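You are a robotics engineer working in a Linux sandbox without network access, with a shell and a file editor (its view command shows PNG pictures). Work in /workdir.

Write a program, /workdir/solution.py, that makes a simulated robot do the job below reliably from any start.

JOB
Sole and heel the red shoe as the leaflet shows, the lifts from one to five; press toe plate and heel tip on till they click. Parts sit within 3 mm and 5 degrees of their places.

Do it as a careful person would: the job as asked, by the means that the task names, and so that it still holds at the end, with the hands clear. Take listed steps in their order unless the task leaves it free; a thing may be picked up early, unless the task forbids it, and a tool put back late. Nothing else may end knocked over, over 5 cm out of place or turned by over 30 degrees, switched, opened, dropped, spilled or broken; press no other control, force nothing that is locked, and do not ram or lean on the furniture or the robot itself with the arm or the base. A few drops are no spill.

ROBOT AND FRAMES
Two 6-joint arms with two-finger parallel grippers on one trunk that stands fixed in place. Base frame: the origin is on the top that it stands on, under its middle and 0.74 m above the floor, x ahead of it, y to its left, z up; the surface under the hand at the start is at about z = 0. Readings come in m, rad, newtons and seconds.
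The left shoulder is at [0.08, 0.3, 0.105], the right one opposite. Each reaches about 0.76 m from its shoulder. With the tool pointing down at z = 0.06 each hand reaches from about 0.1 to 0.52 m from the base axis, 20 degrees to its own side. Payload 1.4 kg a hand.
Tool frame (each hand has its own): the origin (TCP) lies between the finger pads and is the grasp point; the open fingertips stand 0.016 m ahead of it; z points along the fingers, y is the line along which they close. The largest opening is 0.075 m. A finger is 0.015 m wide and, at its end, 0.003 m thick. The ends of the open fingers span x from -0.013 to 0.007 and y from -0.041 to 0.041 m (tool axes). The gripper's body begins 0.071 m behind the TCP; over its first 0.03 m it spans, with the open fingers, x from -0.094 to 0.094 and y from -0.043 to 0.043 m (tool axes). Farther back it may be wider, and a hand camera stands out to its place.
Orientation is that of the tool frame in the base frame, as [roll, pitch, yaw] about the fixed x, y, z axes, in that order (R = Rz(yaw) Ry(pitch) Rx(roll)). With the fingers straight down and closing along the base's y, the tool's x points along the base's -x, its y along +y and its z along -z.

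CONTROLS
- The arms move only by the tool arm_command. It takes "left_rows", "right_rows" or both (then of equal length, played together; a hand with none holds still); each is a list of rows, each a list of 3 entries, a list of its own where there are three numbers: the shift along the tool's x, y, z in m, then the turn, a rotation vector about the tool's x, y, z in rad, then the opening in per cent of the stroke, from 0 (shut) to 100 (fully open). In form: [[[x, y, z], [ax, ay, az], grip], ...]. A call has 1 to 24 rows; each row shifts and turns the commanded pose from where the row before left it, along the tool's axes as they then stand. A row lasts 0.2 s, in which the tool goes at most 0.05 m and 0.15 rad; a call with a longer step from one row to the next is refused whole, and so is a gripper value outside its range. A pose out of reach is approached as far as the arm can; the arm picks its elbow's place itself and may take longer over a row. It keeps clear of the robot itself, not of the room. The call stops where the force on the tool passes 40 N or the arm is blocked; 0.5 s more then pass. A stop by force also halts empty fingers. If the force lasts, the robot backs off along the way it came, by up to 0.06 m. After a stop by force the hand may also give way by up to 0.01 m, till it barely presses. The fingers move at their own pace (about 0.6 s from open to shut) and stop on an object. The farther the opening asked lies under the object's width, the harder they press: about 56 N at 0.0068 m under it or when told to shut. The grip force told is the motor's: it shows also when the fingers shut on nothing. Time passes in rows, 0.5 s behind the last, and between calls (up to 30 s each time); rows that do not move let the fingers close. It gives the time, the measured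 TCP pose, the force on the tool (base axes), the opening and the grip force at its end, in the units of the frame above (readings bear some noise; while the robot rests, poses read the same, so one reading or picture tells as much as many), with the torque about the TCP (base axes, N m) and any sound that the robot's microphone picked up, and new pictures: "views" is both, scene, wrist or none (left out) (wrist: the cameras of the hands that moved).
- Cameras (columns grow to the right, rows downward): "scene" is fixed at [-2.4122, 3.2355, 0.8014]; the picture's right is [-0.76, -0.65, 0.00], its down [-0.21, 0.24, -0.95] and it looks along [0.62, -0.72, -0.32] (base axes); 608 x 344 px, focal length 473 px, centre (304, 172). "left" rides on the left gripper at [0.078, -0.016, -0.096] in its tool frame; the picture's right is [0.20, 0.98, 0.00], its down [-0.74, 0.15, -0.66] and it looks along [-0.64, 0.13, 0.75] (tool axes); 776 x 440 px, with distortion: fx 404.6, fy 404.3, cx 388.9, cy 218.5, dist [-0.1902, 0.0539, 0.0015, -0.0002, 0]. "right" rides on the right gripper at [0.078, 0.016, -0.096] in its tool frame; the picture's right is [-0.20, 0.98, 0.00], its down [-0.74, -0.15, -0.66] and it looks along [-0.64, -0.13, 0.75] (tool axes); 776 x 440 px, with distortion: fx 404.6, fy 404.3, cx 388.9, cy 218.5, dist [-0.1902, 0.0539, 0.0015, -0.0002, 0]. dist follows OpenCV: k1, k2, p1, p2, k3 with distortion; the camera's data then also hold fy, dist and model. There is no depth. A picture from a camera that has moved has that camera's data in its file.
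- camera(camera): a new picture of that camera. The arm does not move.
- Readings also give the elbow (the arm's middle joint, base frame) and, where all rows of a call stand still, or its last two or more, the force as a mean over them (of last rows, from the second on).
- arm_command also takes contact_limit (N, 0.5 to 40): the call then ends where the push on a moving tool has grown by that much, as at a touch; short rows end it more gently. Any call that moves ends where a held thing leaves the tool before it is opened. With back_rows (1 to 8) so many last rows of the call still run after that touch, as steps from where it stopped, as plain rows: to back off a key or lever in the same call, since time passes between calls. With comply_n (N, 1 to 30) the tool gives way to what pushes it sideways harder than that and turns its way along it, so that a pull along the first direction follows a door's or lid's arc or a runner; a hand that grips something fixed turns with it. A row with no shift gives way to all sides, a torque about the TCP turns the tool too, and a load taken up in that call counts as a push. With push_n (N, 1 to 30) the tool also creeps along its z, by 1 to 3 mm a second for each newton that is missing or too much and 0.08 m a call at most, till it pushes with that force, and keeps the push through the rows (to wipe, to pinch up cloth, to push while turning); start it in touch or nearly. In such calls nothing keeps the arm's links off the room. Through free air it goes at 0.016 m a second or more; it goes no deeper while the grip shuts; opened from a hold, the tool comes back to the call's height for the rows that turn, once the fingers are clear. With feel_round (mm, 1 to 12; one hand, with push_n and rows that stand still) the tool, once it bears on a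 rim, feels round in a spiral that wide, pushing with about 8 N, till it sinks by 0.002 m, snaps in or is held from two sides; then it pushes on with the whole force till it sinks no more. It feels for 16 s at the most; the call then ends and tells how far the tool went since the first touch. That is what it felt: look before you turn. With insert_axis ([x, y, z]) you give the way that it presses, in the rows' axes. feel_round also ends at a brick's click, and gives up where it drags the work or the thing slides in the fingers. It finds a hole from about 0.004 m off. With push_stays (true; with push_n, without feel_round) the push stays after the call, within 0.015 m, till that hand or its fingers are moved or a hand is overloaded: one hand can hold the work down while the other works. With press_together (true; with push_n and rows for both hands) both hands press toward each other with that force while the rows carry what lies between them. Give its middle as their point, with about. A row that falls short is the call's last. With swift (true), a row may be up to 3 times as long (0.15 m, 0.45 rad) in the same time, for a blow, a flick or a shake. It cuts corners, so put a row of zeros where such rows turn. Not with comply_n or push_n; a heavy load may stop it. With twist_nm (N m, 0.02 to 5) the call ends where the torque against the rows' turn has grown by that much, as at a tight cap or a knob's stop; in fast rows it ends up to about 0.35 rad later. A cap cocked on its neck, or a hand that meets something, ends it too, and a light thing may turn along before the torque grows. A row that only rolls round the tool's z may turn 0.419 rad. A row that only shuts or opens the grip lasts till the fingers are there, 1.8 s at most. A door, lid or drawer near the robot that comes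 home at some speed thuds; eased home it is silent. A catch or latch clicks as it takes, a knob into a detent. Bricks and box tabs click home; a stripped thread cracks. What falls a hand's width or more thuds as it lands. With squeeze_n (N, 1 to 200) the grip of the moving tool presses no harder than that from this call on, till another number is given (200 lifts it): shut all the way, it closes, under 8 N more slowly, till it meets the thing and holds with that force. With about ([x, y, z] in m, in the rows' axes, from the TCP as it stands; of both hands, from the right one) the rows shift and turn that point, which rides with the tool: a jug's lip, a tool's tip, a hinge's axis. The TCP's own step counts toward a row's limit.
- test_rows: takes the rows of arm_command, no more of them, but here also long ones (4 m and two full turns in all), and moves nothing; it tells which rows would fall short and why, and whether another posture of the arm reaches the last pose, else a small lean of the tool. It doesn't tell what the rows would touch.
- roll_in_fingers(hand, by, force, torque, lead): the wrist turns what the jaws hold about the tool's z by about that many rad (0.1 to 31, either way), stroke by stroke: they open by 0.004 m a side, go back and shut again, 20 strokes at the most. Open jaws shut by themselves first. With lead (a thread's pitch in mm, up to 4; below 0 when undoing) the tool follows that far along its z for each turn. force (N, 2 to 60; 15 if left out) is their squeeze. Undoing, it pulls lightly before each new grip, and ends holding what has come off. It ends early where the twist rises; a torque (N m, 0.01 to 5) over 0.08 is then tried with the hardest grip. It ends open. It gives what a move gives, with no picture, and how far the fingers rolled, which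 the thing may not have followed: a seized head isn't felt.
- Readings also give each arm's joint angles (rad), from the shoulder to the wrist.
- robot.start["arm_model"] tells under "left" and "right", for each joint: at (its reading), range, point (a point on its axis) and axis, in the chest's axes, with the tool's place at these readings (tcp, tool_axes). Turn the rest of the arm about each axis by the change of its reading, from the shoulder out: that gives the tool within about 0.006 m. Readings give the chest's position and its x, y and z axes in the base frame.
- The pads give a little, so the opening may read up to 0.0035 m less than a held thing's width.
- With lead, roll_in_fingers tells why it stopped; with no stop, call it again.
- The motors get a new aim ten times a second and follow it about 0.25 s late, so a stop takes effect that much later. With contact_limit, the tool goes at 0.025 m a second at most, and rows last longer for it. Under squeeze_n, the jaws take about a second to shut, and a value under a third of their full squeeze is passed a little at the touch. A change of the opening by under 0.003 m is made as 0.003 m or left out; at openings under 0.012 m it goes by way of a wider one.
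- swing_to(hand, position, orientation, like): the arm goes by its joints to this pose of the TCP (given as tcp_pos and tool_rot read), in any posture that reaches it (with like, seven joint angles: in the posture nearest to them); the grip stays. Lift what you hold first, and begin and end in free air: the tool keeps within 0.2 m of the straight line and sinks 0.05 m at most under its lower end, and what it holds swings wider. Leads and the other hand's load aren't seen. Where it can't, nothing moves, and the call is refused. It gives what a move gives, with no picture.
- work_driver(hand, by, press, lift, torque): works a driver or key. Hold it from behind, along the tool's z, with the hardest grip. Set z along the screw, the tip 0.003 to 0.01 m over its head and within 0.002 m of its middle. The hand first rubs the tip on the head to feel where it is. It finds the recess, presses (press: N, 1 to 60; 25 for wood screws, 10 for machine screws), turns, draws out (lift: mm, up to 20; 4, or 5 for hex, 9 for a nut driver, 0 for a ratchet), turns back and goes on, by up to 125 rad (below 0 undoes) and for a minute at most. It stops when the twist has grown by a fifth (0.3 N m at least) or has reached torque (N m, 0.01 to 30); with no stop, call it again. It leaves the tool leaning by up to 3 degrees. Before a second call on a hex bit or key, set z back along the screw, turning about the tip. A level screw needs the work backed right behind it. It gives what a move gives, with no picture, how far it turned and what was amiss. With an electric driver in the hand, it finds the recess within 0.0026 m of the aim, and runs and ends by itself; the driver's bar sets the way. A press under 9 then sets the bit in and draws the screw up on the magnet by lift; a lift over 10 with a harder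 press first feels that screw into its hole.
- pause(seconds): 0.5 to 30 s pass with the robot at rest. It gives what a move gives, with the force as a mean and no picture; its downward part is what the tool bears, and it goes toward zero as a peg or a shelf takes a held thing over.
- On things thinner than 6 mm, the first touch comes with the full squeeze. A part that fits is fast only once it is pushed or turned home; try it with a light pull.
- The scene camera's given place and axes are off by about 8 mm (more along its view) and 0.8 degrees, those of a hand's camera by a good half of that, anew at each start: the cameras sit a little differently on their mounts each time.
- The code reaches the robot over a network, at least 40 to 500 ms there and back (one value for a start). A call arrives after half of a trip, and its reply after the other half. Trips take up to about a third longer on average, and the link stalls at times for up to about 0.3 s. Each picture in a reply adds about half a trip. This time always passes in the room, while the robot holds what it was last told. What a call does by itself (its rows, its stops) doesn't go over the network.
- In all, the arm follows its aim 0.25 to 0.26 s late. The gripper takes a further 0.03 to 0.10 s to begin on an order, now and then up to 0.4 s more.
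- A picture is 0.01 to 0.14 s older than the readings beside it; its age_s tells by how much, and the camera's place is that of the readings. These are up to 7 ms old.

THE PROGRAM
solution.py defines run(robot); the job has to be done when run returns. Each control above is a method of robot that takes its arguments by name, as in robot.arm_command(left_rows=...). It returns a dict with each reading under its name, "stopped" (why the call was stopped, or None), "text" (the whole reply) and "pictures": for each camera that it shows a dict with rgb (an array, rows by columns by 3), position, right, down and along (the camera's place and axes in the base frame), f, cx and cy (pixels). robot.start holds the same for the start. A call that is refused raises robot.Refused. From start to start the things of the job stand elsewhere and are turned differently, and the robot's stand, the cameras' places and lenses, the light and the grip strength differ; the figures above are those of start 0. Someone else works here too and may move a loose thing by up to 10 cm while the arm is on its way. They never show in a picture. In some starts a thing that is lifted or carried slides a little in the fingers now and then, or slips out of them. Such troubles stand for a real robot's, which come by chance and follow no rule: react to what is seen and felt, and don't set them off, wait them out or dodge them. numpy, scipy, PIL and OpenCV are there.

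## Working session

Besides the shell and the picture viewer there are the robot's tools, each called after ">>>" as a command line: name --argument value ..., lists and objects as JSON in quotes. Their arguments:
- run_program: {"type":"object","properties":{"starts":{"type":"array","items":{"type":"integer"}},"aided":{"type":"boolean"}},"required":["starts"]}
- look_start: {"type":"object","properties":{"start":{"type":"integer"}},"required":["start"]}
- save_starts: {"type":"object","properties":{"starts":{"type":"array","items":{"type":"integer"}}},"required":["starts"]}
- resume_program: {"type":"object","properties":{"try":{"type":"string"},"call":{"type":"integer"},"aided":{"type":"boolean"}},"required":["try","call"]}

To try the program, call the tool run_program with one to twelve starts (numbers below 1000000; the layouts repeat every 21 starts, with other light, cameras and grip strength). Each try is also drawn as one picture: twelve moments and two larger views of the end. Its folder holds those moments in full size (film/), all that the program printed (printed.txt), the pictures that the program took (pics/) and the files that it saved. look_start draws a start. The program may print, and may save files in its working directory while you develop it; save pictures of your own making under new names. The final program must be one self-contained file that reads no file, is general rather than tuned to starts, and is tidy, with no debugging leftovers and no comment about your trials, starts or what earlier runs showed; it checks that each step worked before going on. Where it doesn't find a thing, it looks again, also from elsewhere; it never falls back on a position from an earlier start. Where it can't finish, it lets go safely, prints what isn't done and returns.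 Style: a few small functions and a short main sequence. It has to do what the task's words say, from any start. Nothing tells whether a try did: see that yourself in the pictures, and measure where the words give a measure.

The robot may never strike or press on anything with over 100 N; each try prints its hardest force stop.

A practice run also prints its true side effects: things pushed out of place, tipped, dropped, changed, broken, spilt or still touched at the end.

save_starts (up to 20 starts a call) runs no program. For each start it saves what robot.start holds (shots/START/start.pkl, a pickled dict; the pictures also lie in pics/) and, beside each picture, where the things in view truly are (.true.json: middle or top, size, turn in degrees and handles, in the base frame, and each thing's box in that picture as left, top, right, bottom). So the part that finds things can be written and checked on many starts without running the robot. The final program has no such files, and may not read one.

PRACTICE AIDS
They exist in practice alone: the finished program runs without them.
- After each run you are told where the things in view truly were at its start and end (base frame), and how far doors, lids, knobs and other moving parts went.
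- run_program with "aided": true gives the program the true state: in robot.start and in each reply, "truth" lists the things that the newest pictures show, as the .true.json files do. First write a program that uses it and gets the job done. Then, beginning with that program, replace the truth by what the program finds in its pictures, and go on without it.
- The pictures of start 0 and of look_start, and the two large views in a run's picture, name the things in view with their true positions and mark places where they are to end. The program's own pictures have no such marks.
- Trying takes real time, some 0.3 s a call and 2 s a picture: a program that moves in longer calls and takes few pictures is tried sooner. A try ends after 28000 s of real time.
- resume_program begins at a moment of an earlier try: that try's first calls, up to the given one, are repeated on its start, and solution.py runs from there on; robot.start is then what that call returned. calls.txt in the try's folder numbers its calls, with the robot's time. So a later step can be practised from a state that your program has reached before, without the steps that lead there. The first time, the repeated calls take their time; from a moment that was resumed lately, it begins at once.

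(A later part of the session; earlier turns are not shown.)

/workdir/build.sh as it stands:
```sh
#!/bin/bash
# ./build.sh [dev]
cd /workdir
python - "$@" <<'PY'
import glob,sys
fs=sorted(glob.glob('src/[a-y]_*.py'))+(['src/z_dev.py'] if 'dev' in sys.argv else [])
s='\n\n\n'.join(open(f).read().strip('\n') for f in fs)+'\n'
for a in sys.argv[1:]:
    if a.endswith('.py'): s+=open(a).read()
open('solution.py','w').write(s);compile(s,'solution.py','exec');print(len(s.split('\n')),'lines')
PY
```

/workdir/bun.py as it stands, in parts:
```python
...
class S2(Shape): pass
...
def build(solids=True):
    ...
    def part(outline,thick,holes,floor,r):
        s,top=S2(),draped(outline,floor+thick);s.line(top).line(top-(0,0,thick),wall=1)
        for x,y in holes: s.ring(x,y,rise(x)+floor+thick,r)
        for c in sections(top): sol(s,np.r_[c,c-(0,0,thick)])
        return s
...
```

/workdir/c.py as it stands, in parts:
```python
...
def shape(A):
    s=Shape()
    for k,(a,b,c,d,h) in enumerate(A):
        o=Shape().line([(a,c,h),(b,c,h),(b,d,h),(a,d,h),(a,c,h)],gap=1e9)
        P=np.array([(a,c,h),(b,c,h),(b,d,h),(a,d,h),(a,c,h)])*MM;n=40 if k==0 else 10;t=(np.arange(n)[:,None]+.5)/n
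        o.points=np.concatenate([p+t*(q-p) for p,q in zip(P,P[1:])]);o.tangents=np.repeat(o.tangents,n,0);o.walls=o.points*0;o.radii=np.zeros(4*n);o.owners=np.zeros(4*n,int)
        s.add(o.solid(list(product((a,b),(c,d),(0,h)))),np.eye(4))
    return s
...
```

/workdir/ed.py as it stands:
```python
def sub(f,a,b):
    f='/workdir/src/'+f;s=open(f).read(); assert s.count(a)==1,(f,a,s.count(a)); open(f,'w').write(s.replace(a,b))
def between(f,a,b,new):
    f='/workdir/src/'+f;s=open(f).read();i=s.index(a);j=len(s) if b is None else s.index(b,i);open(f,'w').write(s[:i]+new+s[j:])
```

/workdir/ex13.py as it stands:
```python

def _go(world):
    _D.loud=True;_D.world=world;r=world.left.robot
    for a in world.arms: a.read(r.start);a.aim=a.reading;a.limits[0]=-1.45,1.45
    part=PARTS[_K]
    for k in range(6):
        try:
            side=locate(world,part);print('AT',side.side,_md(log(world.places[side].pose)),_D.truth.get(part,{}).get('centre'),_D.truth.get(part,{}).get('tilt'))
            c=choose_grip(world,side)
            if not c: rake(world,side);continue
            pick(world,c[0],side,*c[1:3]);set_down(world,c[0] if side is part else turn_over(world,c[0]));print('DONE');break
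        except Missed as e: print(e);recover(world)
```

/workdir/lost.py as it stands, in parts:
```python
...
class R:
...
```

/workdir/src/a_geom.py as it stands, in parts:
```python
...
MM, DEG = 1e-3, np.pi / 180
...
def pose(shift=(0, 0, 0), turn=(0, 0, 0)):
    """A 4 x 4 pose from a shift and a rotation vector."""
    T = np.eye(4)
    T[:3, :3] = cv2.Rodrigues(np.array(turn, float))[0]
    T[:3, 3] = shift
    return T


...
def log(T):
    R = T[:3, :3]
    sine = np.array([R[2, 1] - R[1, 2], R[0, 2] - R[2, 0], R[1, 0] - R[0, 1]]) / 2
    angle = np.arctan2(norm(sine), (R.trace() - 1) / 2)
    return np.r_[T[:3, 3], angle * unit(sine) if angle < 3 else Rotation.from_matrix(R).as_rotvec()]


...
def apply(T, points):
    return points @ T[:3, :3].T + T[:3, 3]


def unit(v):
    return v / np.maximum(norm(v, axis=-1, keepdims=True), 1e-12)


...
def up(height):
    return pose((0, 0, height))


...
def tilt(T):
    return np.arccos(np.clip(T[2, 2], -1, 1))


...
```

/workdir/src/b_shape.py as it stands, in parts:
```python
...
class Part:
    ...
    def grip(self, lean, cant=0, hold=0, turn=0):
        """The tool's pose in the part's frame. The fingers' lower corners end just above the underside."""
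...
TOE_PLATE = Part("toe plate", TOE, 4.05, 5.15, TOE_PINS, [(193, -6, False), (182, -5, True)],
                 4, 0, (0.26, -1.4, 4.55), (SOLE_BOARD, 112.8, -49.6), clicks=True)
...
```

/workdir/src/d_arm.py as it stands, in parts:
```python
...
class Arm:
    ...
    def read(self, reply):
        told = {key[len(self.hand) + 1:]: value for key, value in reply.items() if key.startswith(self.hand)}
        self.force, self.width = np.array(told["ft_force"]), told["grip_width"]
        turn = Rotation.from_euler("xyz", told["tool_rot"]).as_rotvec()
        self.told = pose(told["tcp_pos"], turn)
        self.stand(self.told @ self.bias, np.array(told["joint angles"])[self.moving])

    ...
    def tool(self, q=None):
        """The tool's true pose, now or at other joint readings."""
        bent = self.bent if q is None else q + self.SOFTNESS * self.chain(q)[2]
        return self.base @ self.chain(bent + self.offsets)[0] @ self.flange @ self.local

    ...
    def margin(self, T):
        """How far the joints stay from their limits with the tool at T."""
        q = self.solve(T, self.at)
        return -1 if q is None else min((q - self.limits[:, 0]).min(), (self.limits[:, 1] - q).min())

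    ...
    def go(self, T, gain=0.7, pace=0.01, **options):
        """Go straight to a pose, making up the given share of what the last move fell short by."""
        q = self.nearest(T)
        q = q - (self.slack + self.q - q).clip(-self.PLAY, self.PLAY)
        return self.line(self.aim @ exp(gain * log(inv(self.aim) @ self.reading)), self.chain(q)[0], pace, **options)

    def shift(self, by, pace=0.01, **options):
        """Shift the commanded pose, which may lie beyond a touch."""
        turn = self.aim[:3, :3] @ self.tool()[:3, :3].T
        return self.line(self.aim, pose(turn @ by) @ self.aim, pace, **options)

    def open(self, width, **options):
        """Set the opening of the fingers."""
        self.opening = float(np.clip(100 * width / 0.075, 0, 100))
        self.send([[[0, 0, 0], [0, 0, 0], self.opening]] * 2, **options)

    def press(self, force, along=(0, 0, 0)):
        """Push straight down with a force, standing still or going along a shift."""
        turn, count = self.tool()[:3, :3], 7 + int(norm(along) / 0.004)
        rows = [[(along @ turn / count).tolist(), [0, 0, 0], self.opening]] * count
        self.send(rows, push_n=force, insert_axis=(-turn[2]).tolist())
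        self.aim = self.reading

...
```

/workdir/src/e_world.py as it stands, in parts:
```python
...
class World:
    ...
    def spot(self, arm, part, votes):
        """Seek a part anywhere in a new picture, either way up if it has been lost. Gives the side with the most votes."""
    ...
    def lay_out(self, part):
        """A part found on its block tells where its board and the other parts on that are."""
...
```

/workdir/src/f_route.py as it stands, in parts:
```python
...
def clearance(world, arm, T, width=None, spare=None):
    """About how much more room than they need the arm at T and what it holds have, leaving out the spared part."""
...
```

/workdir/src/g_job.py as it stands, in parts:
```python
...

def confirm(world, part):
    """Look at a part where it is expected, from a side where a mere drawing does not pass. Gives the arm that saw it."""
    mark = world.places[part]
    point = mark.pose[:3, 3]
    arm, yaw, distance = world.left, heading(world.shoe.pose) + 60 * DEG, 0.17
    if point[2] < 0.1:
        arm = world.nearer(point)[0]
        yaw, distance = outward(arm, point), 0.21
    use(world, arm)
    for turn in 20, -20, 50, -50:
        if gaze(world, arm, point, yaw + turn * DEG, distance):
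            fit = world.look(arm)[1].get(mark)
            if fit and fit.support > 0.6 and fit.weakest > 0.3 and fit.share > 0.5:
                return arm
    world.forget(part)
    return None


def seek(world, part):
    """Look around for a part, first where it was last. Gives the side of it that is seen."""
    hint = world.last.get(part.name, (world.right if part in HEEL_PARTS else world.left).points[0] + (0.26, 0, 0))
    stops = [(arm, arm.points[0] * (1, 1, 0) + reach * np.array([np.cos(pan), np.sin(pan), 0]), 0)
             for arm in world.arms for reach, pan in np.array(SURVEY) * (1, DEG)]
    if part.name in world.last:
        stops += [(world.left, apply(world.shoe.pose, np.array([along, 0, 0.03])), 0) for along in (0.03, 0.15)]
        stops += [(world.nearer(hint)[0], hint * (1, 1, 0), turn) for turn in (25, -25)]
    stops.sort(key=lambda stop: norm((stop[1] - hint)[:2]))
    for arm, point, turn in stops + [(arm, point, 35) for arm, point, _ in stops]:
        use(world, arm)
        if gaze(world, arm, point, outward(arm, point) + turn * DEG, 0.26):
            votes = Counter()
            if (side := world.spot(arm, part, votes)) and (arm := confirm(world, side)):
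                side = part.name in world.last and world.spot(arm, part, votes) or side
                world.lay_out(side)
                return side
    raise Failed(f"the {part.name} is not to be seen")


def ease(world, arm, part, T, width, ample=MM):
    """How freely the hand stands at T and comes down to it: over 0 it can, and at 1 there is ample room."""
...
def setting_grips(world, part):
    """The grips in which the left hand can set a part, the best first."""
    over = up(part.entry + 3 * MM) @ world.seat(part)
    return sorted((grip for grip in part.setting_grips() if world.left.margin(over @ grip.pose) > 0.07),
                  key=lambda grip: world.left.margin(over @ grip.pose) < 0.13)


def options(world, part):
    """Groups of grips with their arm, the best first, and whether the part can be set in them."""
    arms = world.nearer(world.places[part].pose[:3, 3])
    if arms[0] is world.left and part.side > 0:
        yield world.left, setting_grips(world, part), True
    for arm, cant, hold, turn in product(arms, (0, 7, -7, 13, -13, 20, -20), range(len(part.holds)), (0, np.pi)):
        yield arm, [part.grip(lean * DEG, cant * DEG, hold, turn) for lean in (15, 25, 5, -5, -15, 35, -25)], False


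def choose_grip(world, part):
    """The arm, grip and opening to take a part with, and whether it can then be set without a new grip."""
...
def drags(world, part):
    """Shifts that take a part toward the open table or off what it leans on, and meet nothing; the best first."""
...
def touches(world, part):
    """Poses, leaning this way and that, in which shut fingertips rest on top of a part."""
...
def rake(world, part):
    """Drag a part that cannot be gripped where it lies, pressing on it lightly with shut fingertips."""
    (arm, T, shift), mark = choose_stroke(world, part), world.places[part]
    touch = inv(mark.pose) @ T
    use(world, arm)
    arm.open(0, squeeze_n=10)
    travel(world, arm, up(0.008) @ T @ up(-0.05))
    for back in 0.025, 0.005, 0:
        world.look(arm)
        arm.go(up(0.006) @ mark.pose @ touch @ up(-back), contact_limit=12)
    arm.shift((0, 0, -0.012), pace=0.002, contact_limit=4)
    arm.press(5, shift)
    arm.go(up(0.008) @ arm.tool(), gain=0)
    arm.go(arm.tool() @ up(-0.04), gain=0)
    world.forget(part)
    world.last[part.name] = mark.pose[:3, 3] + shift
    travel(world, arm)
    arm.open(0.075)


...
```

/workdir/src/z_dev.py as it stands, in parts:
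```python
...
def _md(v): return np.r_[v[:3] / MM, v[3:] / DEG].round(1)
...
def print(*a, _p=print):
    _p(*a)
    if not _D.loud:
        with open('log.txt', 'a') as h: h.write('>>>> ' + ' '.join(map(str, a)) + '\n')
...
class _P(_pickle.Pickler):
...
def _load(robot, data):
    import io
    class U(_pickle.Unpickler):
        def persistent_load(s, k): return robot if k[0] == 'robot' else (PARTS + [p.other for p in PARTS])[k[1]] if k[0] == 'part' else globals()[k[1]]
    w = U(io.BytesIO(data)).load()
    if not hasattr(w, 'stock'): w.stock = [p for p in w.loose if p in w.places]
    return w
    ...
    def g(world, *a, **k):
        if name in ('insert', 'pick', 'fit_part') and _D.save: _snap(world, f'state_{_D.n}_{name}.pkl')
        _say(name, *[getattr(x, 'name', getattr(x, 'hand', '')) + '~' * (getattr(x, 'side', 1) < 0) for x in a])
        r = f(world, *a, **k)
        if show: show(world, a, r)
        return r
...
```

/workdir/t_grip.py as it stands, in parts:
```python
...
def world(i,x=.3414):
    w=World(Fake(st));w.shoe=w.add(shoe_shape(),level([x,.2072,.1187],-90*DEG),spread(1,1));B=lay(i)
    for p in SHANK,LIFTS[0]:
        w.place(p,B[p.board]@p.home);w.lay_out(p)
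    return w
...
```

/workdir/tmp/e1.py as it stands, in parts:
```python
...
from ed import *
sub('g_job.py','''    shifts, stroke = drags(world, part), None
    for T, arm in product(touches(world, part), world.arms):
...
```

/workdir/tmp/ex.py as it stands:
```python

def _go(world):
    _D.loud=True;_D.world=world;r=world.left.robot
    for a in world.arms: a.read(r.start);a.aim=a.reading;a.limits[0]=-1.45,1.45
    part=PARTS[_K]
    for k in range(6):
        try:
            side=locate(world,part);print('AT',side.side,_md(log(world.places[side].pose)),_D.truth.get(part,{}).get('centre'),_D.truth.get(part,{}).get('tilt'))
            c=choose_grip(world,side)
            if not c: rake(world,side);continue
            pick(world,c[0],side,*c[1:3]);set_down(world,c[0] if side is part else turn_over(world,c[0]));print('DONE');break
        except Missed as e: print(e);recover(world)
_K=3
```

```bash
cd /workdir && cp -r src old_src7 && python - <<'E'
from ed import *
sub('g_job.py','''    arm.shift((0, 0, -0.012), pace=0.002, contact_limit=4)
    arm.press(5, shift)
    arm.go(up(0.008) @ arm.tool(), gain=0)
''','''    arm.press(5)
    arm.press(6, shift + 0.008 * unit(shift))
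    arm.go(up(0.015) @ arm.tool(), gain=0)
''')
sub('g_job.py','''    for arm, cant, hold, turn in product(arms, (0, 7, -7, 13, -13, 20, -20), range(len(part.holds)), (0, np.pi)):
        yield arm, [part.grip(lean * DEG, cant * DEG, hold, turn) for lean in (15, 25, 5, -5, -15, 35, -25)], False
''','''    ways = product(arms, (0, 7, -7, 13, -13, 20, -20), range(len(part.holds)), (0, np.pi))
    for arm, cant, hold, turn in sorted(ways, key=lambda way: way[2] and part.name == TOE_PLATE.name):
        yield arm, [part.grip(lean * DEG, cant * DEG, hold, turn) for lean in (15, 25, 5, -5, -15, 35, -25)], False
''')
E
for r in 029_start32 029_start36 029_start37 029_start38 030_start57; do echo == $r; grep -a "FAILED\|DROP\|Stopped" runs/$r/log.txt | cut -c1-150; (cd runs/$r; echo state_*grip.pkl state_*lost.pkl | sed 's/state_//g;s/.pkl//g'); done; grep -a -v "look" runs/030_start57/log.txt | sed -n 1,400p | grep -a -A25 "fit_part toe" | cut -c1-180; cat runs/029_start37/calls.txt | sed -n '406p;440p;482p;537p' | cut -c1-100
```

```text
== 029_start32
>>>> DROP cork filler side -1 truth [0.263, 0.365, 0.02] 162 call 65
>>>> DROP cork filler side 1 truth [0.246, 0.093, 0.002] 0 call 135
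>>>> DROP toe plate side -1 truth [0.232, 0.099, 0.004] 175 call 193
>>>> FAILED the toe plate lies out of reach [0.232, 0.099, 0.004] 175 call 193
>>>> DROP lift 3 side 1 truth [0.162, 0.163, 0.003] 0 call 337
>>>> DROP lift 3 side -1 truth [0.149, 0.221, 0.003] 180 call 369
>>>> FAILED the lift 3 lies out of reach [0.149, 0.221, 0.003] 180 call 373
>>>> DROP shank side 1 truth [0.33, 0.365, 0.015] 23 call 401
>>>> DROP shank side 1 truth [0.188, 0.117, 0.009] 25 call 486
>>>> DROP heel tip side 1 truth [0.205, 0.02, 0.003] 0 call 652
>>>> DROP lift 2 side -1 truth [0.178, -0.016, 0.007] 169 call 788
113_grip 135_grip 161_grip 193_grip 198_grip 232_grip 247_grip 262_grip 277_grip 302_grip 337_grip 369_grip 377_grip 39_grip 401_grip 433_grip 462_grip 486_grip 515_grip 545_grip 571_grip 599_grip 625_grip 652_grip 65_grip 684_grip 712_grip 738_grip 765_grip 788_grip 835_grip 865_grip 892_grip 917_grip 942_grip 971_grip 996_grip 130_lost 180_lost 245_lost 260_lost 275_lost 300_lost 332_lost 354_lost 396_lost 479_lost 56_lost 646_lost 783_lost
== 029_start36
>>>> DROP toe plate side 1 truth [0.234, 0.132, 0.002] 0 call 76
>>>> DROP toe plate side 1 truth [0.234, 0.173, 0.002] 0 call 100
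>>>> FAILED the toe plate is not to be seen [0.288, 0.186, 0.008] 150 call 271
>>>> DROP lift 1 side 1 truth [0.19, 0.082, 0.003] 0 call 329
>>>> DROP lift 1 side 1 truth [0.175, 0.164, 0.003] 0 call 361
>>>> DROP lift 3 side 1 truth [0.405, -0.075, 0.011] 0 call 416
>>>> DROP lift 2 side 1 truth [0.145, 0.053, 0.003] 0 call 695
>>>> DROP lift 2 side -1 truth [0.253, 0.177, 0.005] 174 call 747
>>>> DROP lift 4 side 1 truth [0.202, -0.061, 0.003] 0 call 806
>>>> FAILED the shank is not to be seen None None call 1247
>>>> DROP sole side 1 truth [0.349, 0.357, 0.04] 0 call 1274
>>>> FAILED the sole is not to be seen [0.34, 0.089, 0.158] 9 call 1424
1001_grip 100_grip 1029_grip 1252_grip 1274_grip 275_grip 305_grip 329_grip 361_grip 37_grip 391_grip 416_grip 443_grip 472_grip 499_grip 526_grip 52_grip 553_grip 580_grip 607_grip 634_grip 644_grip 654_grip 664_grip 695_grip 723_grip 747_grip 76_grip 777_grip 806_grip 833_grip 860_grip 887_grip 916_grip 943_grip 970_grip 1046_lost 1269_lost 1291_lost 130_lost 322_lost 346_lost 411_lost 50_lost 642_lost 652_lost 662_lost 689_lost 69_lost 742_lost 801_lost 95_lost
== 029_start37
>>>> DROP lift 2 side -1 truth [0.116, 0.026, 0.003] 180 call 66
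>>>> DROP lift 2 side -1 truth [0.235, 0.175, 0.003] 180 call 133
>>>> DROP lift 2 side -1 truth [0.235, 0.175, 0.003] 180 call 143
>>>> DROP lift 5 side 1 truth [0.217, 0.16, 0.003] 0 call 228
>>>> DROP lift 5 side 1 truth [0.228, 0.152, 0.003] 0 call 252
>>>> DROP heel tip side -1 truth [0.302, 0.218, 0.013] 157 call 406
>>>> FAILED the heel tip lies out of reach [0.302, 0.218, 0.013] 157 call 406
>>>> DROP cork filler side -1 truth [0.276, 0.066, 0.002] 0 call 440
>>>> FAILED the cork filler lies out of reach [0.276, 0.066, 0.002] 0 call 440
>>>> DROP lift 3 side 1 truth [0.242, 0.064, 0.006] 6 call 472
>>>> DROP lift 3 side 1 truth [0.242, 0.064, 0.006] 6 call 482
>>>> FAILED the lift 3 lies out of reach [0.242, 0.064, 0.006] 6 call 482
>>>> FAILED the lift 4 lies out of reach [0.162, -0.22, 0.003] 0 call 537
109_grip 133_grip 143_grip 170_grip 204_grip 228_grip 252_grip 279_grip 306_grip 335_grip 384_grip 38_grip 406_grip 410_grip 440_grip 446_grip 472_grip 482_grip 487_grip 519_grip 66_grip 128_lost 141_lost 223_lost 245_lost 401_lost 433_lost 466_lost 480_lost 59_lost
== 029_start38
>>>> DROP cork filler side 1 truth [0.233, 0.129, 0.002] 0 call 59
>>>> DROP cork filler side -1 truth [0.13, 0.009, 0.002] 180 call 94
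>>>> DROP lift 5 side 1 truth [0.172, 0.098, 0.005] 6 call 173
>>>> DROP lift 5 side -1 truth [0.234, 0.166, 0.003] 180 call 222
>>>> DROP toe plate side 1 truth [0.267, 0.269, 0.01] 0 call 277
>>>> FAILED the toe plate is not to be seen None None call 427
>>>> DROP shank side 1 truth [0.284, 0.446, 0.039] 0 call 460
>>>> FAILED the shank is not to be seen None None call 675
>>>> FAILED the lift 2 is not to be seen [0.168, -0.105, 0.021] 90 call 815
>>>> DROP heel tip side -1 truth [0.261, 0.147, 0.003] 180 call 987
>>>> FAILED the heel tip lies out of reach [0.261, 0.147, 0.003] 180 call 987
122_grip 151_grip 173_grip 198_grip 222_grip 250_grip 277_grip 37_grip 432_grip 460_grip 59_grip 679_grip 820_grip 883_grip 915_grip 946_grip 94_grip 961_grip 987_grip 168_lost 215_lost 272_lost 300_lost 455_lost 477_lost 54_lost 704_lost 76_lost 921_lost 941_lost 959_lost 980_lost
== 030_start57
>>>> Stopped: the toe plate is not to be seen. Not done: toe plate, lift 1, lift 2, lift 3, lift 4, lift 5, heel tip.
*grip *lost
[165 212s] fit_part toe plate
[165 212s] advance toe plate
[165 212s] confirm toe plate
[167 218s]    confirm -> <<run_path>.Arm object at 0x7ff208d0e900>
[167 218s] choose_grip toe plate
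[168 218s]   grip left tilt 5 [-11.   1.   0.   0.   0. 180.] (np.float64(0.06568750000000001), False) at [254.3 237.   19.8  -0.1   0.2 -83. ]
[168 218s] pick left toe plate  
[183 238s]   held 0.83/1.2 moved [ 0.4  0.1 -0.2  0.1  0.1  0.9] w 0.0526
[183 238s] set_down left
[183 238s] choose_berth left
[191 238s]   berth [160. 100.   0.   0.   0. 120.]
[192 246s]    !! stopped in row 6 (left hand): the held thing left the tool; the commanded p []
>>>> The toe plate slipped from the fingers.
[192 246s] recover
[194 249s] advance toe plate
[194 249s] seek toe plate
>>>> Stopped: the toe plate is not to be seen. Not done: toe plate, lift 1, lift 2, lift 3, lift 4, lift 5, heel tip.
[313 630s] recover
>>>> cpu 214
406 566.0 s camera
440 619.9 s camera
482 702.8 s camera
537 772.3 s test_rows
```

```bash
cd /workdir && cat > resm.sh <<'E'
#!/bin/bash
# ./resm.sh ex.py RUN:CALL:STATEFILE:K ... : one dev build for several resumes, told apart by the robot's time
cd /workdir
python - "$@" <<'PY'
import sys,base64,zlib
out={}
for a in sys.argv[2:]:
    run,call,state,k=a.split(':')
    t=float(open(f'runs/{run}/calls.txt').read().split('\n')[int(call)-1].split()[1])
    out[t]=(base64.b64encode(zlib.compress(open(f'runs/{run}/state_{state}.pkl','rb').read())).decode(),int(k))
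open('tmp/_state.py','w').write(f'''
import base64 as _b, zlib as _z
_STATES={out!r}
def _run(robot):
    global _K
    d,_K=_STATES[min(_STATES,key=lambda t:abs(t-robot.start['time']))]
    _go(_load(robot, _z.decompress(_b.b64decode(d))))
''')
PY
./build.sh dev tmp/_state.py $1
E
chmod +x resm.sh; head -3 runs/029_start37/calls.txt | cut -c1-100; cat t_dbg.py | head -30; sed -i 's/_D.loud=True;/_D.loud=False;/' ex13.py; ./resm.sh ex13.py 029_start32:373:369_grip:6 029_start37:406:406_grip:9 029_start37:440:440_grip:1 029_start37:482:482_grip:6 030_start57:194:168_pick:3
```

```text
1 2.7 s arm_command
2 2.9 s camera
3 5.5 s arm_command
from lost import *
E=pickle.load(open('tmp/lost.pkl','rb'));runs={};ims=[]
_s=World.sightings
for a in sys.argv[1:]:
    i,k=map(int,a.split(':'));e=E[i];r=Run(e['run']);c=np.array(e['truth']['centre']);t=e['truth'].get('tilt') or 0
    n=e['good'][k] if k<10 else k
    w,p=load(e);view,arm=view_at(r,w,n);F=[]
    def s2(*a):
        f=_s(*a);F.extend(f);return f
    World.sightings=s2;w.spot(arm,p,Counter());eye=arm.camera()
    im=view.rgb.astype(np.uint8)[:,:,::-1].copy();print(i,n,c)
    cols=[(0,0,255),(255,0,255),(255,255,0),(0,255,255)];seen=[]
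    for sc,s,f in sorted(F,key=lambda x:-x[0]):
        if len(seen)==4 or any(norm(f.pose[:3,3]-q)<.02 for q in seen): continue
        seen.append(f.pose[:3,3]);col=cols.pop(0)
        for u in project(apply(f.pose,s.shape.points[::2])): cv2.circle(im,tuple(map(int,u)),1,col,-1)
        print(f"    {sc:.2f} {s.side} {f.support:.2f}/{f.share:.1f} d{norm((eye@f.pose)[:3,3]-c)/MM:.0f} t{tilt(eye@f.pose)/DEG:.0f} {view.colour(s,f.pose).round()} c{suits(s,view.colour(s,f.pose)):.2f}")
    ims.append(im[::-1,::-1])
ims+=[0*ims[0]]*(len(ims)%2)
cv2.imwrite('tmp/a.jpg',np.vstack([np.hstack(ims[i:i+2]) for i in range(0,len(ims),2)]))
1814 lines
```

>>> resume_program --try "029_start32" --call 373 --aided true

```text
start 32: the program ran to its end; ended at 681 s after 67 calls; force stops 0; side effects: none; picture: runs/033_start32/film.png
truly, at the start (base frame, m): cork filler middle [0.286, 0.353, 0.022], turned -82.0 degrees; leather sole middle [0.385, 0.421, 0.04], turned -82.0 degrees; heel lift middle [0.168, -0.073, 0.023], turned -101.0 degrees; heel lift middle [0.335, -0.107, 0.023], turned -101.0 degrees; heel lift middle [0.15, -0.165, 0.023], turned -101.0 degrees; heel lift middle [0.251, -0.092, 0.023], turned -101.0 degrees; parts board middle [0.326, 0.413, 0.027], turned -82.0 degrees; leaflet middle [0.609, 0.173, 0.133], turned -90.0 degrees; parts board middle [0.242, -0.139, 0.01], turned -101.0 degrees
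truly, at the end (base frame, m): shank middle [0.269, 0.458, 0.039], turned -82.0 degrees; cork filler middle [0.189, 0.098, 0.002], turned 179.0 degrees; leather sole middle [0.385, 0.421, 0.04], turned -82.0 degrees; heel lift middle [0.234, -0.179, 0.023], turned -101.0 degrees; heel lift middle [0.168, -0.073, 0.023], turned -101.0 degrees; heel lift middle [0.163, 0.044, 0.003], turned 141.0 degrees; heel lift middle [0.251, -0.092, 0.023], turned -101.0 degrees; toe plate middle [0.235, 0.098, 0.004], turned -48.0 degrees; rubber heel tip middle [0.317, -0.199, 0.023], turned -101.0 degrees; parts board middle [0.242, -0.139, 0.01], turned -101.0 degrees; parts board middle [0.326, 0.413, 0.027], turned -82.0 degrees; knurled nut middle [0.215, 0.79, 0.007], turned -180.0 degrees; leaflet middle [0.609, 0.173, 0.133], turned -90.0 degrees
AT -1 [146.5 219.    0.9  -0.2  -0.1  73.6] [0.149, 0.221, 0.003] 180
AT -1 [174.7 180.8   0.9  -0.1  -0.1  73. ] [0.177, 0.183, 0.003] 180
DONE
cpu 23
```

>>> resume_program --try "029_start37" --call 406 --aided true

```text
start 37: the program ran to its end; ended at 567 s after 2 calls; force stops 0; side effects: none; picture: runs/034_start37/film.png
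truly, at the start (base frame, m): cork filler middle [0.331, 0.356, 0.022], turned -79.0 degrees; leather sole middle [0.426, 0.43, 0.04], turned -79.0 degrees; heel lift middle [0.25, -0.163, 0.023], turned -110.0 degrees; heel lift middle [0.201, -0.048, 0.023], turned -110.0 degrees; heel lift middle [0.17, -0.136, 0.023], turned -110.0 degrees; heel lift middle [0.28, -0.078, 0.023], turned -110.0 degrees; toe plate middle [0.342, 0.297, 0.022], turned -79.0 degrees; parts board middle [0.368, 0.418, 0.027], turned -79.0 degrees; leaflet middle [0.625, 0.188, 0.133], turned -89.0 degrees; parts board middle [0.264, -0.123, 0.01], turned -110.0 degrees
truly, at the end (base frame, m): shank middle [0.309, 0.46, 0.039], turned -79.0 degrees; cork filler middle [0.331, 0.356, 0.022], turned -79.0 degrees; leather sole middle [0.426, 0.43, 0.04], turned -79.0 degrees; heel lift middle [0.25, -0.163, 0.023], turned -110.0 degrees; heel lift middle [0.199, 0.096, 0.003], turned 180.0 degrees; heel lift middle [0.361, -0.106, 0.023], turned -110.0 degrees; heel lift middle [0.201, 0.159, 0.003], turned 140.0 degrees; toe plate middle [0.342, 0.297, 0.022], turned -79.0 degrees; rubber heel tip middle [0.302, 0.218, 0.013], turned 164.0 degrees; parts board middle [0.368, 0.418, 0.027], turned -79.0 degrees; parts board middle [0.264, -0.123, 0.01], turned -110.0 degrees; leaflet middle [0.625, 0.188, 0.133], turned -89.0 degrees
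AT -1 [314.  221.7 -13.2   0.1   0.1 170.1] [0.302, 0.218, 0.013] 157
Traceback (most recent call last):
  File "solution.py", line 1790, in run
    try: _run(_Robot(robot))
         ~~~~^^^^^^^^^^^^^^^
  File "solution.py", line 1801, in _run
    _go(_load(robot, _z.decompress(_b.b64decode(d))))
    ~~~^^^^^^^^^^^^^^^^^^^^^^^^^^^^^^^^^^^^^^^^^^^^^^
  File "solution.py", line 1811, in _go
    if not c: rake(world,side);continue
              ~~~~^^^^^^^^^^^^
  File "solution.py", line 1750, in g
    r = f(world, *a, **k)
  File "solution.py", line 1358, in rake
    (arm, T, shift), mark = choose_stroke(world, part), world.places[part]
                            ~~~~~~~~~~~~~^^^^^^^^^^^^^
  File "solution.py", line 1750, in g
    r = f(world, *a, **k)
  File "solution.py", line 1352, in choose_stroke
    raise Failed(f"the {part.name} lies out of reach")
<run_path>.Failed: the heel tip lies out of reach
Traceback (most recent call last):
  File "solution.py", line 1790, in run
    try: _run(_Robot(robot))
         ~~~~^^^^^^^^^^^^^^^
  File "solution.py", line 1801, in _run
    _go(_load(robot, _z.decompress(_b.b64decode(d))))
    ~~~^^^^^^^^^^^^^^^^^^^^^^^^^^^^^^^^^^^^^^^^^^^^^^
  File "solution.py", line 1811, in _go
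    if not c: rake(world,side);continue
              ~~~~^^^^^^^^^^^^
  File "solution.py", line 1750, in g
    r = f(world, *a, **k)
  File "solution.py", line 1358, in rake
    (arm, T, shift), mark = choose_stroke(world, part), world.places[part]
                            ~~~~~~~~~~~~~^^^^^^^^^^^^^
  File "solution.py", line 1750, in g
    r = f(world, *a, **k)
  File "solution.py", line 1352, in choose_stroke
    raise Failed(f"the {part.name} lies out of reach")
<run_path>.Failed: the heel tip lies out of reach

cpu 16
```

>>> resume_program --try "030_start57" --call 194 --aided true

```text
start 57: the program ran to its end; ended at 330 s after 23 calls; force stops 0; side effects: none; picture: runs/035_start57/film.png
truly, at the start (base frame, m): leather sole middle [0.351, 0.362, 0.04], turned -83.0 degrees; heel lift middle [0.447, -0.077, 0.023], turned -101.0 degrees; rubber heel tip middle [0.43, -0.169, 0.023], turned -101.0 degrees; parts board middle [0.293, 0.355, 0.027], turned -83.0 degrees; leaflet middle [0.564, 0.243, 0.133], turned -83.0 degrees; parts board middle [0.354, -0.11, 0.01], turned -101.0 degrees
truly, at the end (base frame, m): leather sole middle [0.339, 0.115, 0.139], turned -90.0 degrees; heel lift middle [0.347, -0.151, 0.023], turned -101.0 degrees; heel lift middle [0.447, -0.077, 0.023], turned -101.0 degrees; heel lift middle [0.363, -0.063, 0.023], turned -101.0 degrees; toe plate middle [0.324, 0.227, 0.01], turned 89.0 degrees; rubber heel tip middle [0.43, -0.169, 0.023], turned -101.0 degrees; parts board middle [0.293, 0.355, 0.027], turned -83.0 degrees; leaflet middle [0.564, 0.243, 0.133], turned -83.0 degrees; parts board middle [0.354, -0.11, 0.01], turned -101.0 degrees
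AT -1 [327.4 230.6  -2.3  24.  -23.8  88.4] [0.324, 0.227, 0.01] 146
Traceback (most recent call last):
  File "solution.py", line 1790, in run
    try: _run(_Robot(robot))
         ~~~~^^^^^^^^^^^^^^^
  File "solution.py", line 1801, in _run
    _go(_load(robot, _z.decompress(_b.b64decode(d))))
    ~~~^^^^^^^^^^^^^^^^^^^^^^^^^^^^^^^^^^^^^^^^^^^^^^
  File "solution.py", line 1811, in _go
    if not c: rake(world,side);continue
              ~~~~^^^^^^^^^^^^
  File "solution.py", line 1750, in g
    r = f(world, *a, **k)
  File "solution.py", line 1358, in rake
    (arm, T, shift), mark = choose_stroke(world, part), world.places[part]
                            ~~~~~~~~~~~~~^^^^^^^^^^^^^
  File "solution.py", line 1750, in g
    r = f(world, *a, **k)
  File "solution.py", line 1352, in choose_stroke
    raise Failed(f"the {part.name} lies out of reach")
<run_path>.Failed: the toe plate lies out of reach
Traceback (most recent call last):
  File "solution.py", line 1790, in run
    try: _run(_Robot(robot))
         ~~~~^^^^^^^^^^^^^^^
  File "solution.py", line 1801, in _run
    _go(_load(robot, _z.decompress(_b.b64decode(d))))
    ~~~^^^^^^^^^^^^^^^^^^^^^^^^^^^^^^^^^^^^^^^^^^^^^^
  File "solution.py", line 1811, in _go
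    if not c: rake(world,side);continue
              ~~~~^^^^^^^^^^^^
  File "solution.py", line 1750, in g
    r = f(world, *a, **k)
  File "solution.py", line 1358, in rake
    (arm, T, shift), mark = choose_stroke(world, part), world.places[part]
                            ~~~~~~~~~~~~~^^^^^^^^^^^^^
  File "solution.py", line 1750, in g
    r = f(world, *a, **k)
  File "solution.py", line 1352, in choose_stroke
    raise Failed(f"the {part.name} lies out of reach")
<run_path>.Failed: the toe plate lies out of reach

cpu 68
```

```bash
cd /workdir && cut -c1-200 runs/034_start37/log.txt; cut -c1-200 runs/035_start57/log.txt; python - <<'E'
import cv2,glob,numpy as np
a=sorted(glob.glob('runs/034_start37/o*.jpg'))[-1:]+sorted(glob.glob('runs/035_start57/o*.jpg'))[-3:]
print(a)
ims=[cv2.imread(f)[::-1,::-1] for f in a]
cv2.imwrite('tmp/a.jpg',np.vstack([np.hstack(ims[:2]),np.hstack(ims[2:])]))
E
```

```text
[0 0s] confirm heel tip~
[2 567s]   look l shoe:0.74/0.7/0.6 shank:0.77/0.7/1.4 corkf:0.80/0.7/0.7 sole:0.90/0.8/0.6 toepl:0.82/0.8/1.0 heelt~:0.77/0.6/0.7 loc [ 0.3 -0.2  0. ] F [ 0.8 -0.5  1.1] 
[2 567s]    confirm -> <<run_path>.Arm object at 0x7f06bea367b0>
>>>> AT -1 [314.  221.7 -13.2   0.1   0.1 170.1] [0.302, 0.218, 0.013] 157
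[2 567s] choose_grip heel tip~
[2 567s]   NO GRIP [314.  221.7 -13.2   0.1   0.1 170.1]
[2 567s] rake heel tip~
[2 567s] choose_stroke heel tip~
>>>> Traceback (most recent call last):
  File "solution.py", line 1790, in run
    try: _run(_Robot(robot))
         ~~~~^^^^^^^^^^^^^^^
  File "solution.py", line 1801, in _run
    _go(_load(robot, _z.decompress(_b.b64decode(d))))
    ~~~^^^^^^^^^^^^^^^^^^^^^^^^^^^^^^^^^^^^^^^^^^^^^^
  File "solution.py", line 1811, in _go
    if not c: rake(world,side);continue
              ~~~~^^^^^^^^^^^^
  File "solution.py", line 1750, in g
    r = f(world, *a, **k)
  File "solution.py", line 1358, in rake
    (arm, T, shift), mark = choose_stroke(world, part), world.places[part]
                            ~~~~~~~~~~~~~^^^^^^^^^^^^^
  File "solution.py", line 1750, in g
    r = f(world, *a, **k)
  File "solution.py", line 1352, in choose_stroke
    raise Failed(f"the {part.name} lies out of reach")
<run_path>.Failed: the heel tip lies out of reach

>>>> cpu 16
[0 0s] confirm toe plate
[2 254s]   look l shoe:0.80/0.8/0.4 loc [0.1 0.1 0.1] F [-0.9  0.2 -0.5] 
[4 256s]   look l shoe:0.82/0.8/0.5 lift2:0.95/0.9/1.0 loc [-0.  -0.3  0.2] F [ 2.8 -1.2  1.4] 
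[6 261s]   look l shoe:0.86/0.7/0.2 loc [-0.   0.1 -0. ] F [-0.7  0.2  1.4] 
[8 267s]   look l shoe:0.81/0.8/0.4 lift2:0.95/0.9/0.7 loc [ 0.1 -0.1  0.2] F [-2.5  0.6 -2.2] 
[8 267s]    confirm -> None
[8 267s] seek toe plate
[10 272s]   look l shoe:0.77/0.7/0.5 loc [-0.1  0.3  0. ] F [-0.8  1.  -1.7] 
[12 282s]   look l shoe:0.79/0.8/0.6 loc [-0.1 -0.3  0.2] F [-1.8 -0.1 -1.6] 
[14 292s]   look l shoe:0.82/0.8/0.4 lift2:0.99/1.0/0.3 loc [ 0.1 -0.1  0.1] F [ 2.4 -0.4  1.1] 
[16 300s]   look l shoe:0.79/0.7/0.3 loc [0.1 0.2 0.1] F [-3.7 -1.1 -2. ] 
[18 310s]   look l shoe:0.76/0.7/1.2 lift2:0.97/1.0/0.7 loc [-0.1 -0.2 -0. ] F [ 0.2 -0.3 -1.1] 
[20 319s]   look l shoe:0.86/0.7/0.5 lift1:0.87/0.8/1.3 lift2:0.95/0.9/1.3 lift5:0.91/0.8/1.1 loc [0.2 0.3 0.2] F [-2.   2.5 -1.6] 
[20 319s] confirm toe plate~
[22 329s]   look l shoe:0.77/0.7/0.6 toepl~:0.81/0.8/1.2 loc [ 0.2 -0.2  0.1] F [-0.2 -0.6  1.6] 
[22 329s]    confirm -> <<run_path>.Arm object at 0x7f27778e9a90>
[23 329s]   look l shoe:0.78/0.7/0.6 toepl~:0.81/0.8/1.2 loc [ 0.2 -0.1  0.2] F [-0.2 -0.6  1.6] 
[23 329s]   FOUND toe plate -1 [327.4 230.6  -2.3  24.  -23.8  88.4] truth [0.324, 0.227, 0.01] 146
>>>> AT -1 [327.4 230.6  -2.3  24.  -23.8  88.4] [0.324, 0.227, 0.01] 146
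[23 329s] choose_grip toe plate~
[23 329s]   NO GRIP [327.4 230.6  -2.3  24.  -23.8  88.4]
[23 329s] rake toe plate~
[23 329s] choose_stroke toe plate~
>>>> Traceback (most recent call last):
  File "solution.py", line 1790, in run
    try: _run(_Robot(robot))
         ~~~~^^^^^^^^^^^^^^^
  File "solution.py", line 1801, in _run
    _go(_load(robot, _z.decompress(_b.b64decode(d))))
    ~~~^^^^^^^^^^^^^^^^^^^^^^^^^^^^^^^^^^^^^^^^^^^^^^
  File "solution.py", line 1811, in _go
    if not c: rake(world,side);continue
              ~~~~^^^^^^^^^^^^
  File "solution.py", line 1750, in g
    r = f(world, *a, **k)
  File "solution.py", line 1358, in rake
    (arm, T, shift), mark = choose_stroke(world, part), world.places[part]
                            ~~~~~~~~~~~~~^^^^^^^^^^^^^
  File "solution.py", line 1750, in g
    r = f(world, *a, **k)
  File "solution.py", line 1352, in choose_stroke
    raise Failed(f"the {part.name} lies out of reach")
<run_path>.Failed: the toe plate lies out of reach

>>>> cpu 68
['runs/034_start37/o002.jpg', 'runs/035_start57/o020.jpg', 'runs/035_start57/o022.jpg', 'runs/035_start57/o023.jpg']
```

View /workdir/tmp/a.jpg

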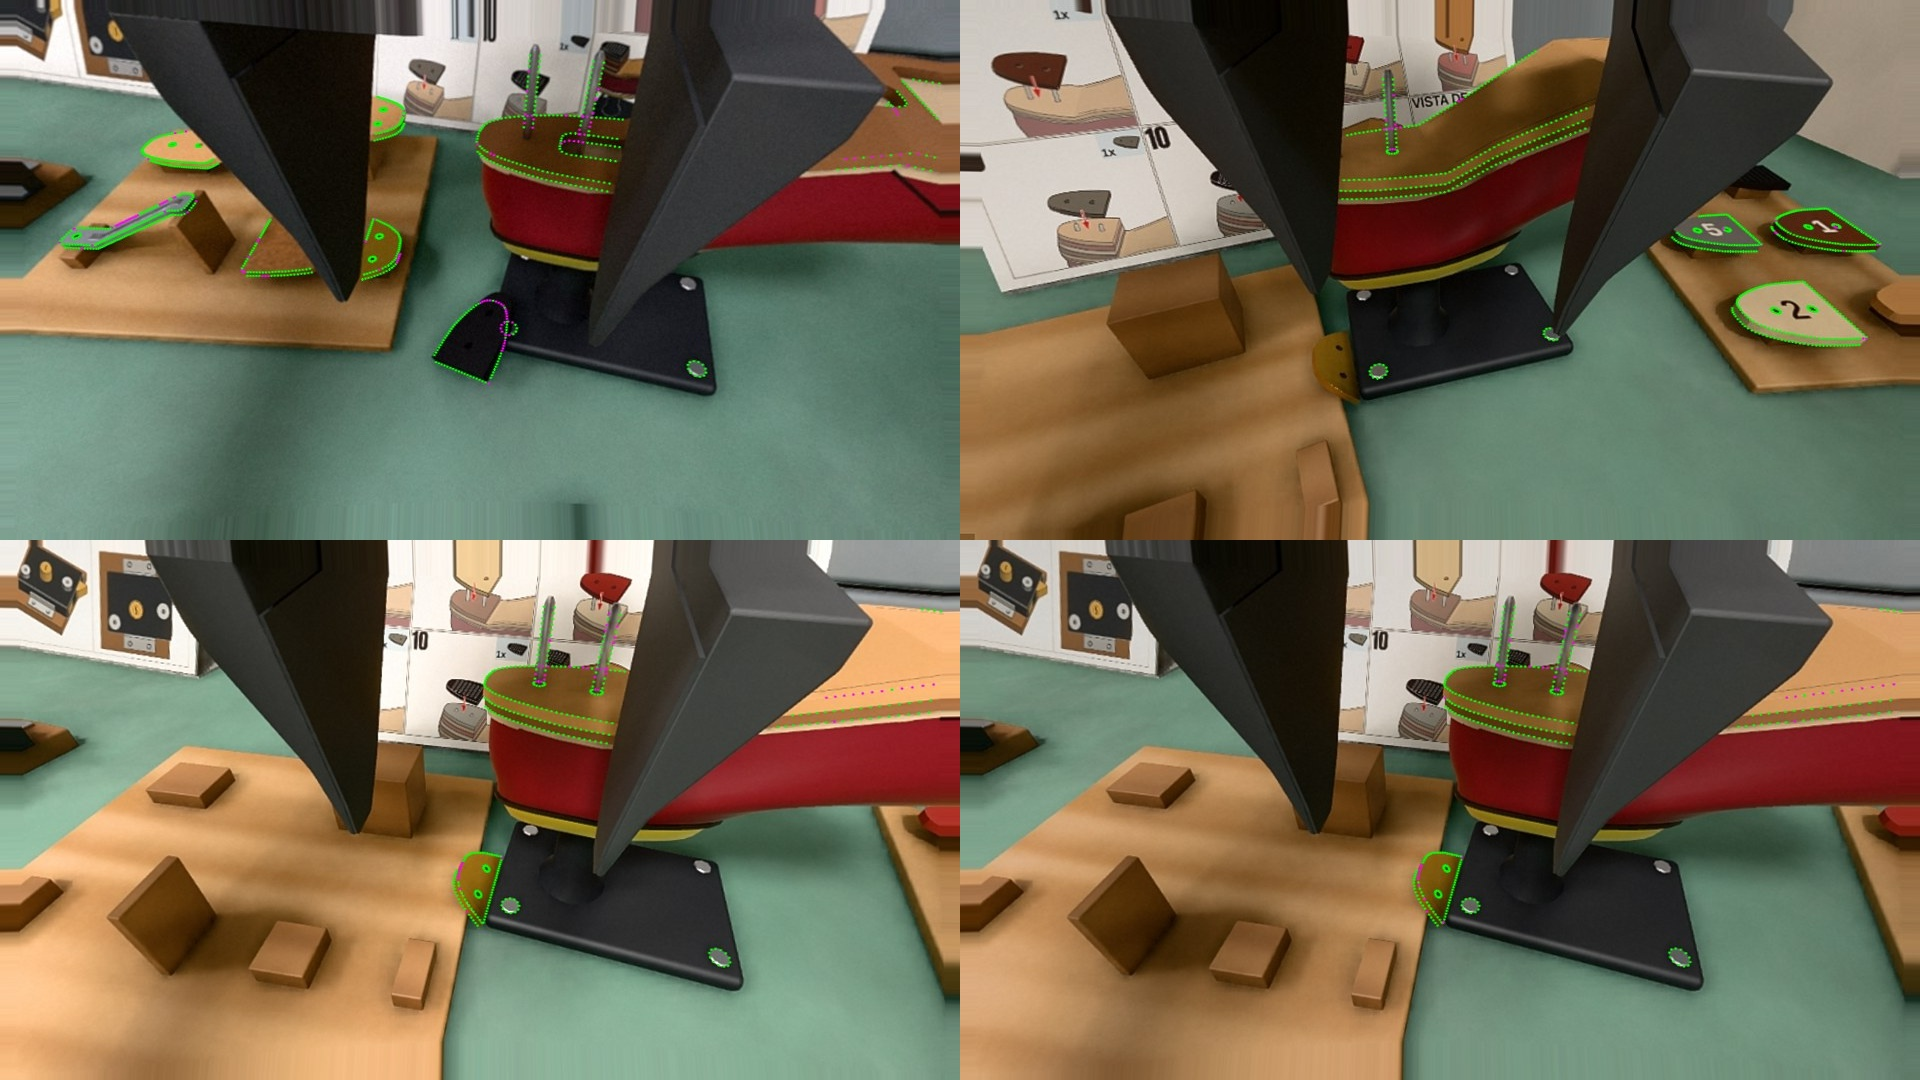

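```bash
cd /workdir && cat t_dead2.py | head -40; sed -n 1,40p lost.py
```

```text
exec(open("lost.py").read().split("if __name__")[0])
f,k=sys.argv[1],int(sys.argv[2]);w=_load(R(),open(f,'rb').read());p=PARTS[k];rng=np.random.default_rng(0)
for a in w.arms: a.held=None;a.limits[0]=-1.45,1.45;a.robot=R()
w.places.pop(p,None);_say=lambda *a:None
D=pickle.load(open('tmp/dead_6.pkl','rb'))
for T in D[int(sys.argv[3])::4]:
    w.places[p]=SimpleNamespace(pose=T,shape=p.shape);t0=time.time()
    try: a,P,s=choose_stroke(w,p);o=f'{a.hand} tilt {180-tilt(P)/DEG:.0f} {s}'
    except Failed: o=f'NONE drags {len(drags(w,p))}'
    print(T[:3,3].round(3),o,f'{time.time()-t0:.0f}s',flush=True)
# the pictures in which a lost part was sought, with its true place
from new import *
import re
exec(open('src/z_dev.py').read())
_D.save=False
import builtins;print=builtins.print
class R:
    def test_rows(s,**k): return {'text':''}
def events(run):
    r=Run(run);L=open(r.dir+'/log.txt').read().split('\n');out=[];cur=None
    st=sorted((int(re.search(r'state_(\d+)_',f).group(1)),f) for f in glob.glob(r.dir+'/state_*'))
    for l in L:
        m=re.match(r'\[(\d+) \d+s\] seek (.*)',l)
        if m and int(m.group(1))>45: cur=dict(run=run,n=int(m.group(1)),part=m.group(2).strip(),calls=[],found=False);out.append(cur)
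        elif re.match(r'\[\d+ \d+s\] (choose_grip|recover|advance)',l): cur=None
        elif cur is not None:
            m=re.match(r'\[(\d+) \d+s\]   look',l)
            if m: cur['calls'].append(int(m.group(1)))
            if 'FOUND' in l: cur['found']=True
    for e in out:
        e['state']=min(st,key=lambda s:abs(s[0]-e['n']))[1];e['truth']=None
        for n in e['calls']:
            for x in r.log[n][2].get('truth') or []:
                if tpart(x) and tpart(x).name==e['part']: e['truth']=x
    return out
def load(e):
    w=_load(R(),open(e['state'],'rb').read());p=next(p for p in PARTS if p.name==e['part'])
    w.places.pop(p,None);w.places.pop(p.other,None);w.last.setdefault(p.name,np.zeros(3))
    return w,p
def view_at(r,w,n):
    h=r.log[n][1]['camera'];arm=getattr(w,h);k=max(i for i in range(n) if r.log[i][0]=='arm_command')
    arm.local=np.eye(4);arm.held=None;arm.read(r.log[k][2]);arm.robot=Fake({'pictures':{h:r.pic(n)}})
    return w.snap(arm),arm
if __name__=='__main__':
    E=[]
    for run in sys.argv[1:]:
        r=Run(run)
        for e in events(run):
            if not e['truth']: print('no truth',e['run'],e['n'],e['part']);continue
            w,p=load(e);c=np.array(e['truth']['centre']);good=[]
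```

```bash
cd /workdir && cat > t_gap.py <<'E'
exec(open("lost.py").read().split("if __name__")[0])
w=_load(R(),open('runs/030_start57/state_168_pick.pkl','rb').read());p=TOE_PLATE.other
for a in w.arms: a.held=None;a.limits[0]=-1.45,1.45;a.robot=R()
_say=lambda *a:None
print('direct',[(round(ease(w,w.left,TOE_PLATE,w.places[TOE_PLATE].pose@g.pose,g.width+.012),2)) for g in setting_grips(w,TOE_PLATE)])
c=choose_grip(w,TOE_PLATE);print(c[0].hand,_md(log(c[1].hold)),180-tilt(c[1].pose)/DEG,_md(log(c[1].pose)),c[2:])
w.places.pop(TOE_PLATE)
T=pose(np.array([327.4,230.6,-2.3])*MM,np.array([24,-23.8,88.4])*DEG);w.places[p]=SimpleNamespace(pose=T,shape=p.shape)
print(apply(T,p.shape.points).min(0),apply(T,p.shape.points).max(0))
print(drags(w,p))
n=0;b=[]
for P in touches(w,p):
    a=w.left
    if a.margin(P)>.07: b.append((clearance(w,a,up(.004)@P,0,p),180-tilt(P)/DEG,*P[:3,3]*1e3))
print(len(b),np.array(sorted(b)[::-1][:8])*[1e3,1,1,1,1])
E
OMP_NUM_THREADS=1 python t_gap.py
```

```text
direct [np.float64(-7.0), np.float64(-6.41), np.float64(-6.7), np.float64(-6.74), np.float64(-10.47)]
left [ 0. -0.  0.  0.  0. 90.] 37.04551061089205 [   3.6   -5.1   14.7 -107.2  115.2   47.7] (np.float64(0.03577740740740741), False)
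[ 0.3   0.22 -0.01] [0.36 0.24 0.01]
[array([-0.06, -0.02,  0.  ]), array([-0.02, -0.02,  0.  ]), array([-0.03, -0.01,  0.  ]), array([-0.03,  0.  ,  0.  ]), array([ 0.02, -0.02,  0.  ]), array([-0.03,  0.01,  0.  ]), array([-0.06,  0.02,  0.  ]), array([ 0.03, -0.01,  0.  ]), array([-0.02,  0.02,  0.  ]), array([ 0.06, -0.02,  0.  ]), array([0.03, 0.  , 0.  ]), array([-0.01,  0.03,  0.  ])]
1323 [[ -1.24  46.43 318.24 237.27  21.74]
 [ -1.28  45.35 313.89 242.08  20.75]
 [ -1.37  52.44 308.45 233.09  19.61]
 [ -1.81  47.85 313.49 238.07  19.43]
 [ -1.84  42.27 321.64 241.57  19.83]
 [ -1.86  37.3  330.36 242.36  20.51]
 [ -1.91  37.43 324.23 242.68  20.66]
 [ -2.09  35.51 311.86 241.09  20.16]]
```

```bash
cd /workdir && python - <<'E'
from ed import *
sub('g_job.py','def confirm(world, part):','def confirm(world, part, turns=(20, -20, 50, -50)):')
sub('g_job.py','    for turn in 20, -20, 50, -50:\n','    for turn in turns:\n')
sub('g_job.py','''            if (side := world.spot(arm, part, votes)) and (arm := confirm(world, side)):
                side = part.name in world.last and world.spot(arm, part, votes) or side
                world.lay_out(side)
                return side
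''','''            lost, side = part.name in world.last, world.spot(arm, part, votes)
            if side and (arm := confirm(world, side)) and lost:
                side = world.spot(arm, part, votes) or side
                confirm(world, side, (-35, 55, -10, 20))
            if side in world.places:
                world.lay_out(side)
                return side
''')
E
./resm.sh ex13.py 029_start37:403:401_lost:9 029_start37:440:440_grip:1 029_start37:482:482_grip:6 030_start57:194:168_pick:3; sed -n 400,404p runs/029_start37/calls.txt | cut -c1-60
```

```text
1817 lines
400 557.5 s arm_command
401 558.5 s arm_command
402 561.1 s arm_command
403 561.2 s camera
404 565.4 s arm_command
```

```bash
cd /workdir && ./resm.sh ex13.py 029_start37:406:401_lost:9 029_start37:440:440_grip:1 029_start37:482:482_grip:6 030_start57:194:168_pick:3
```

```text
1817 lines
```

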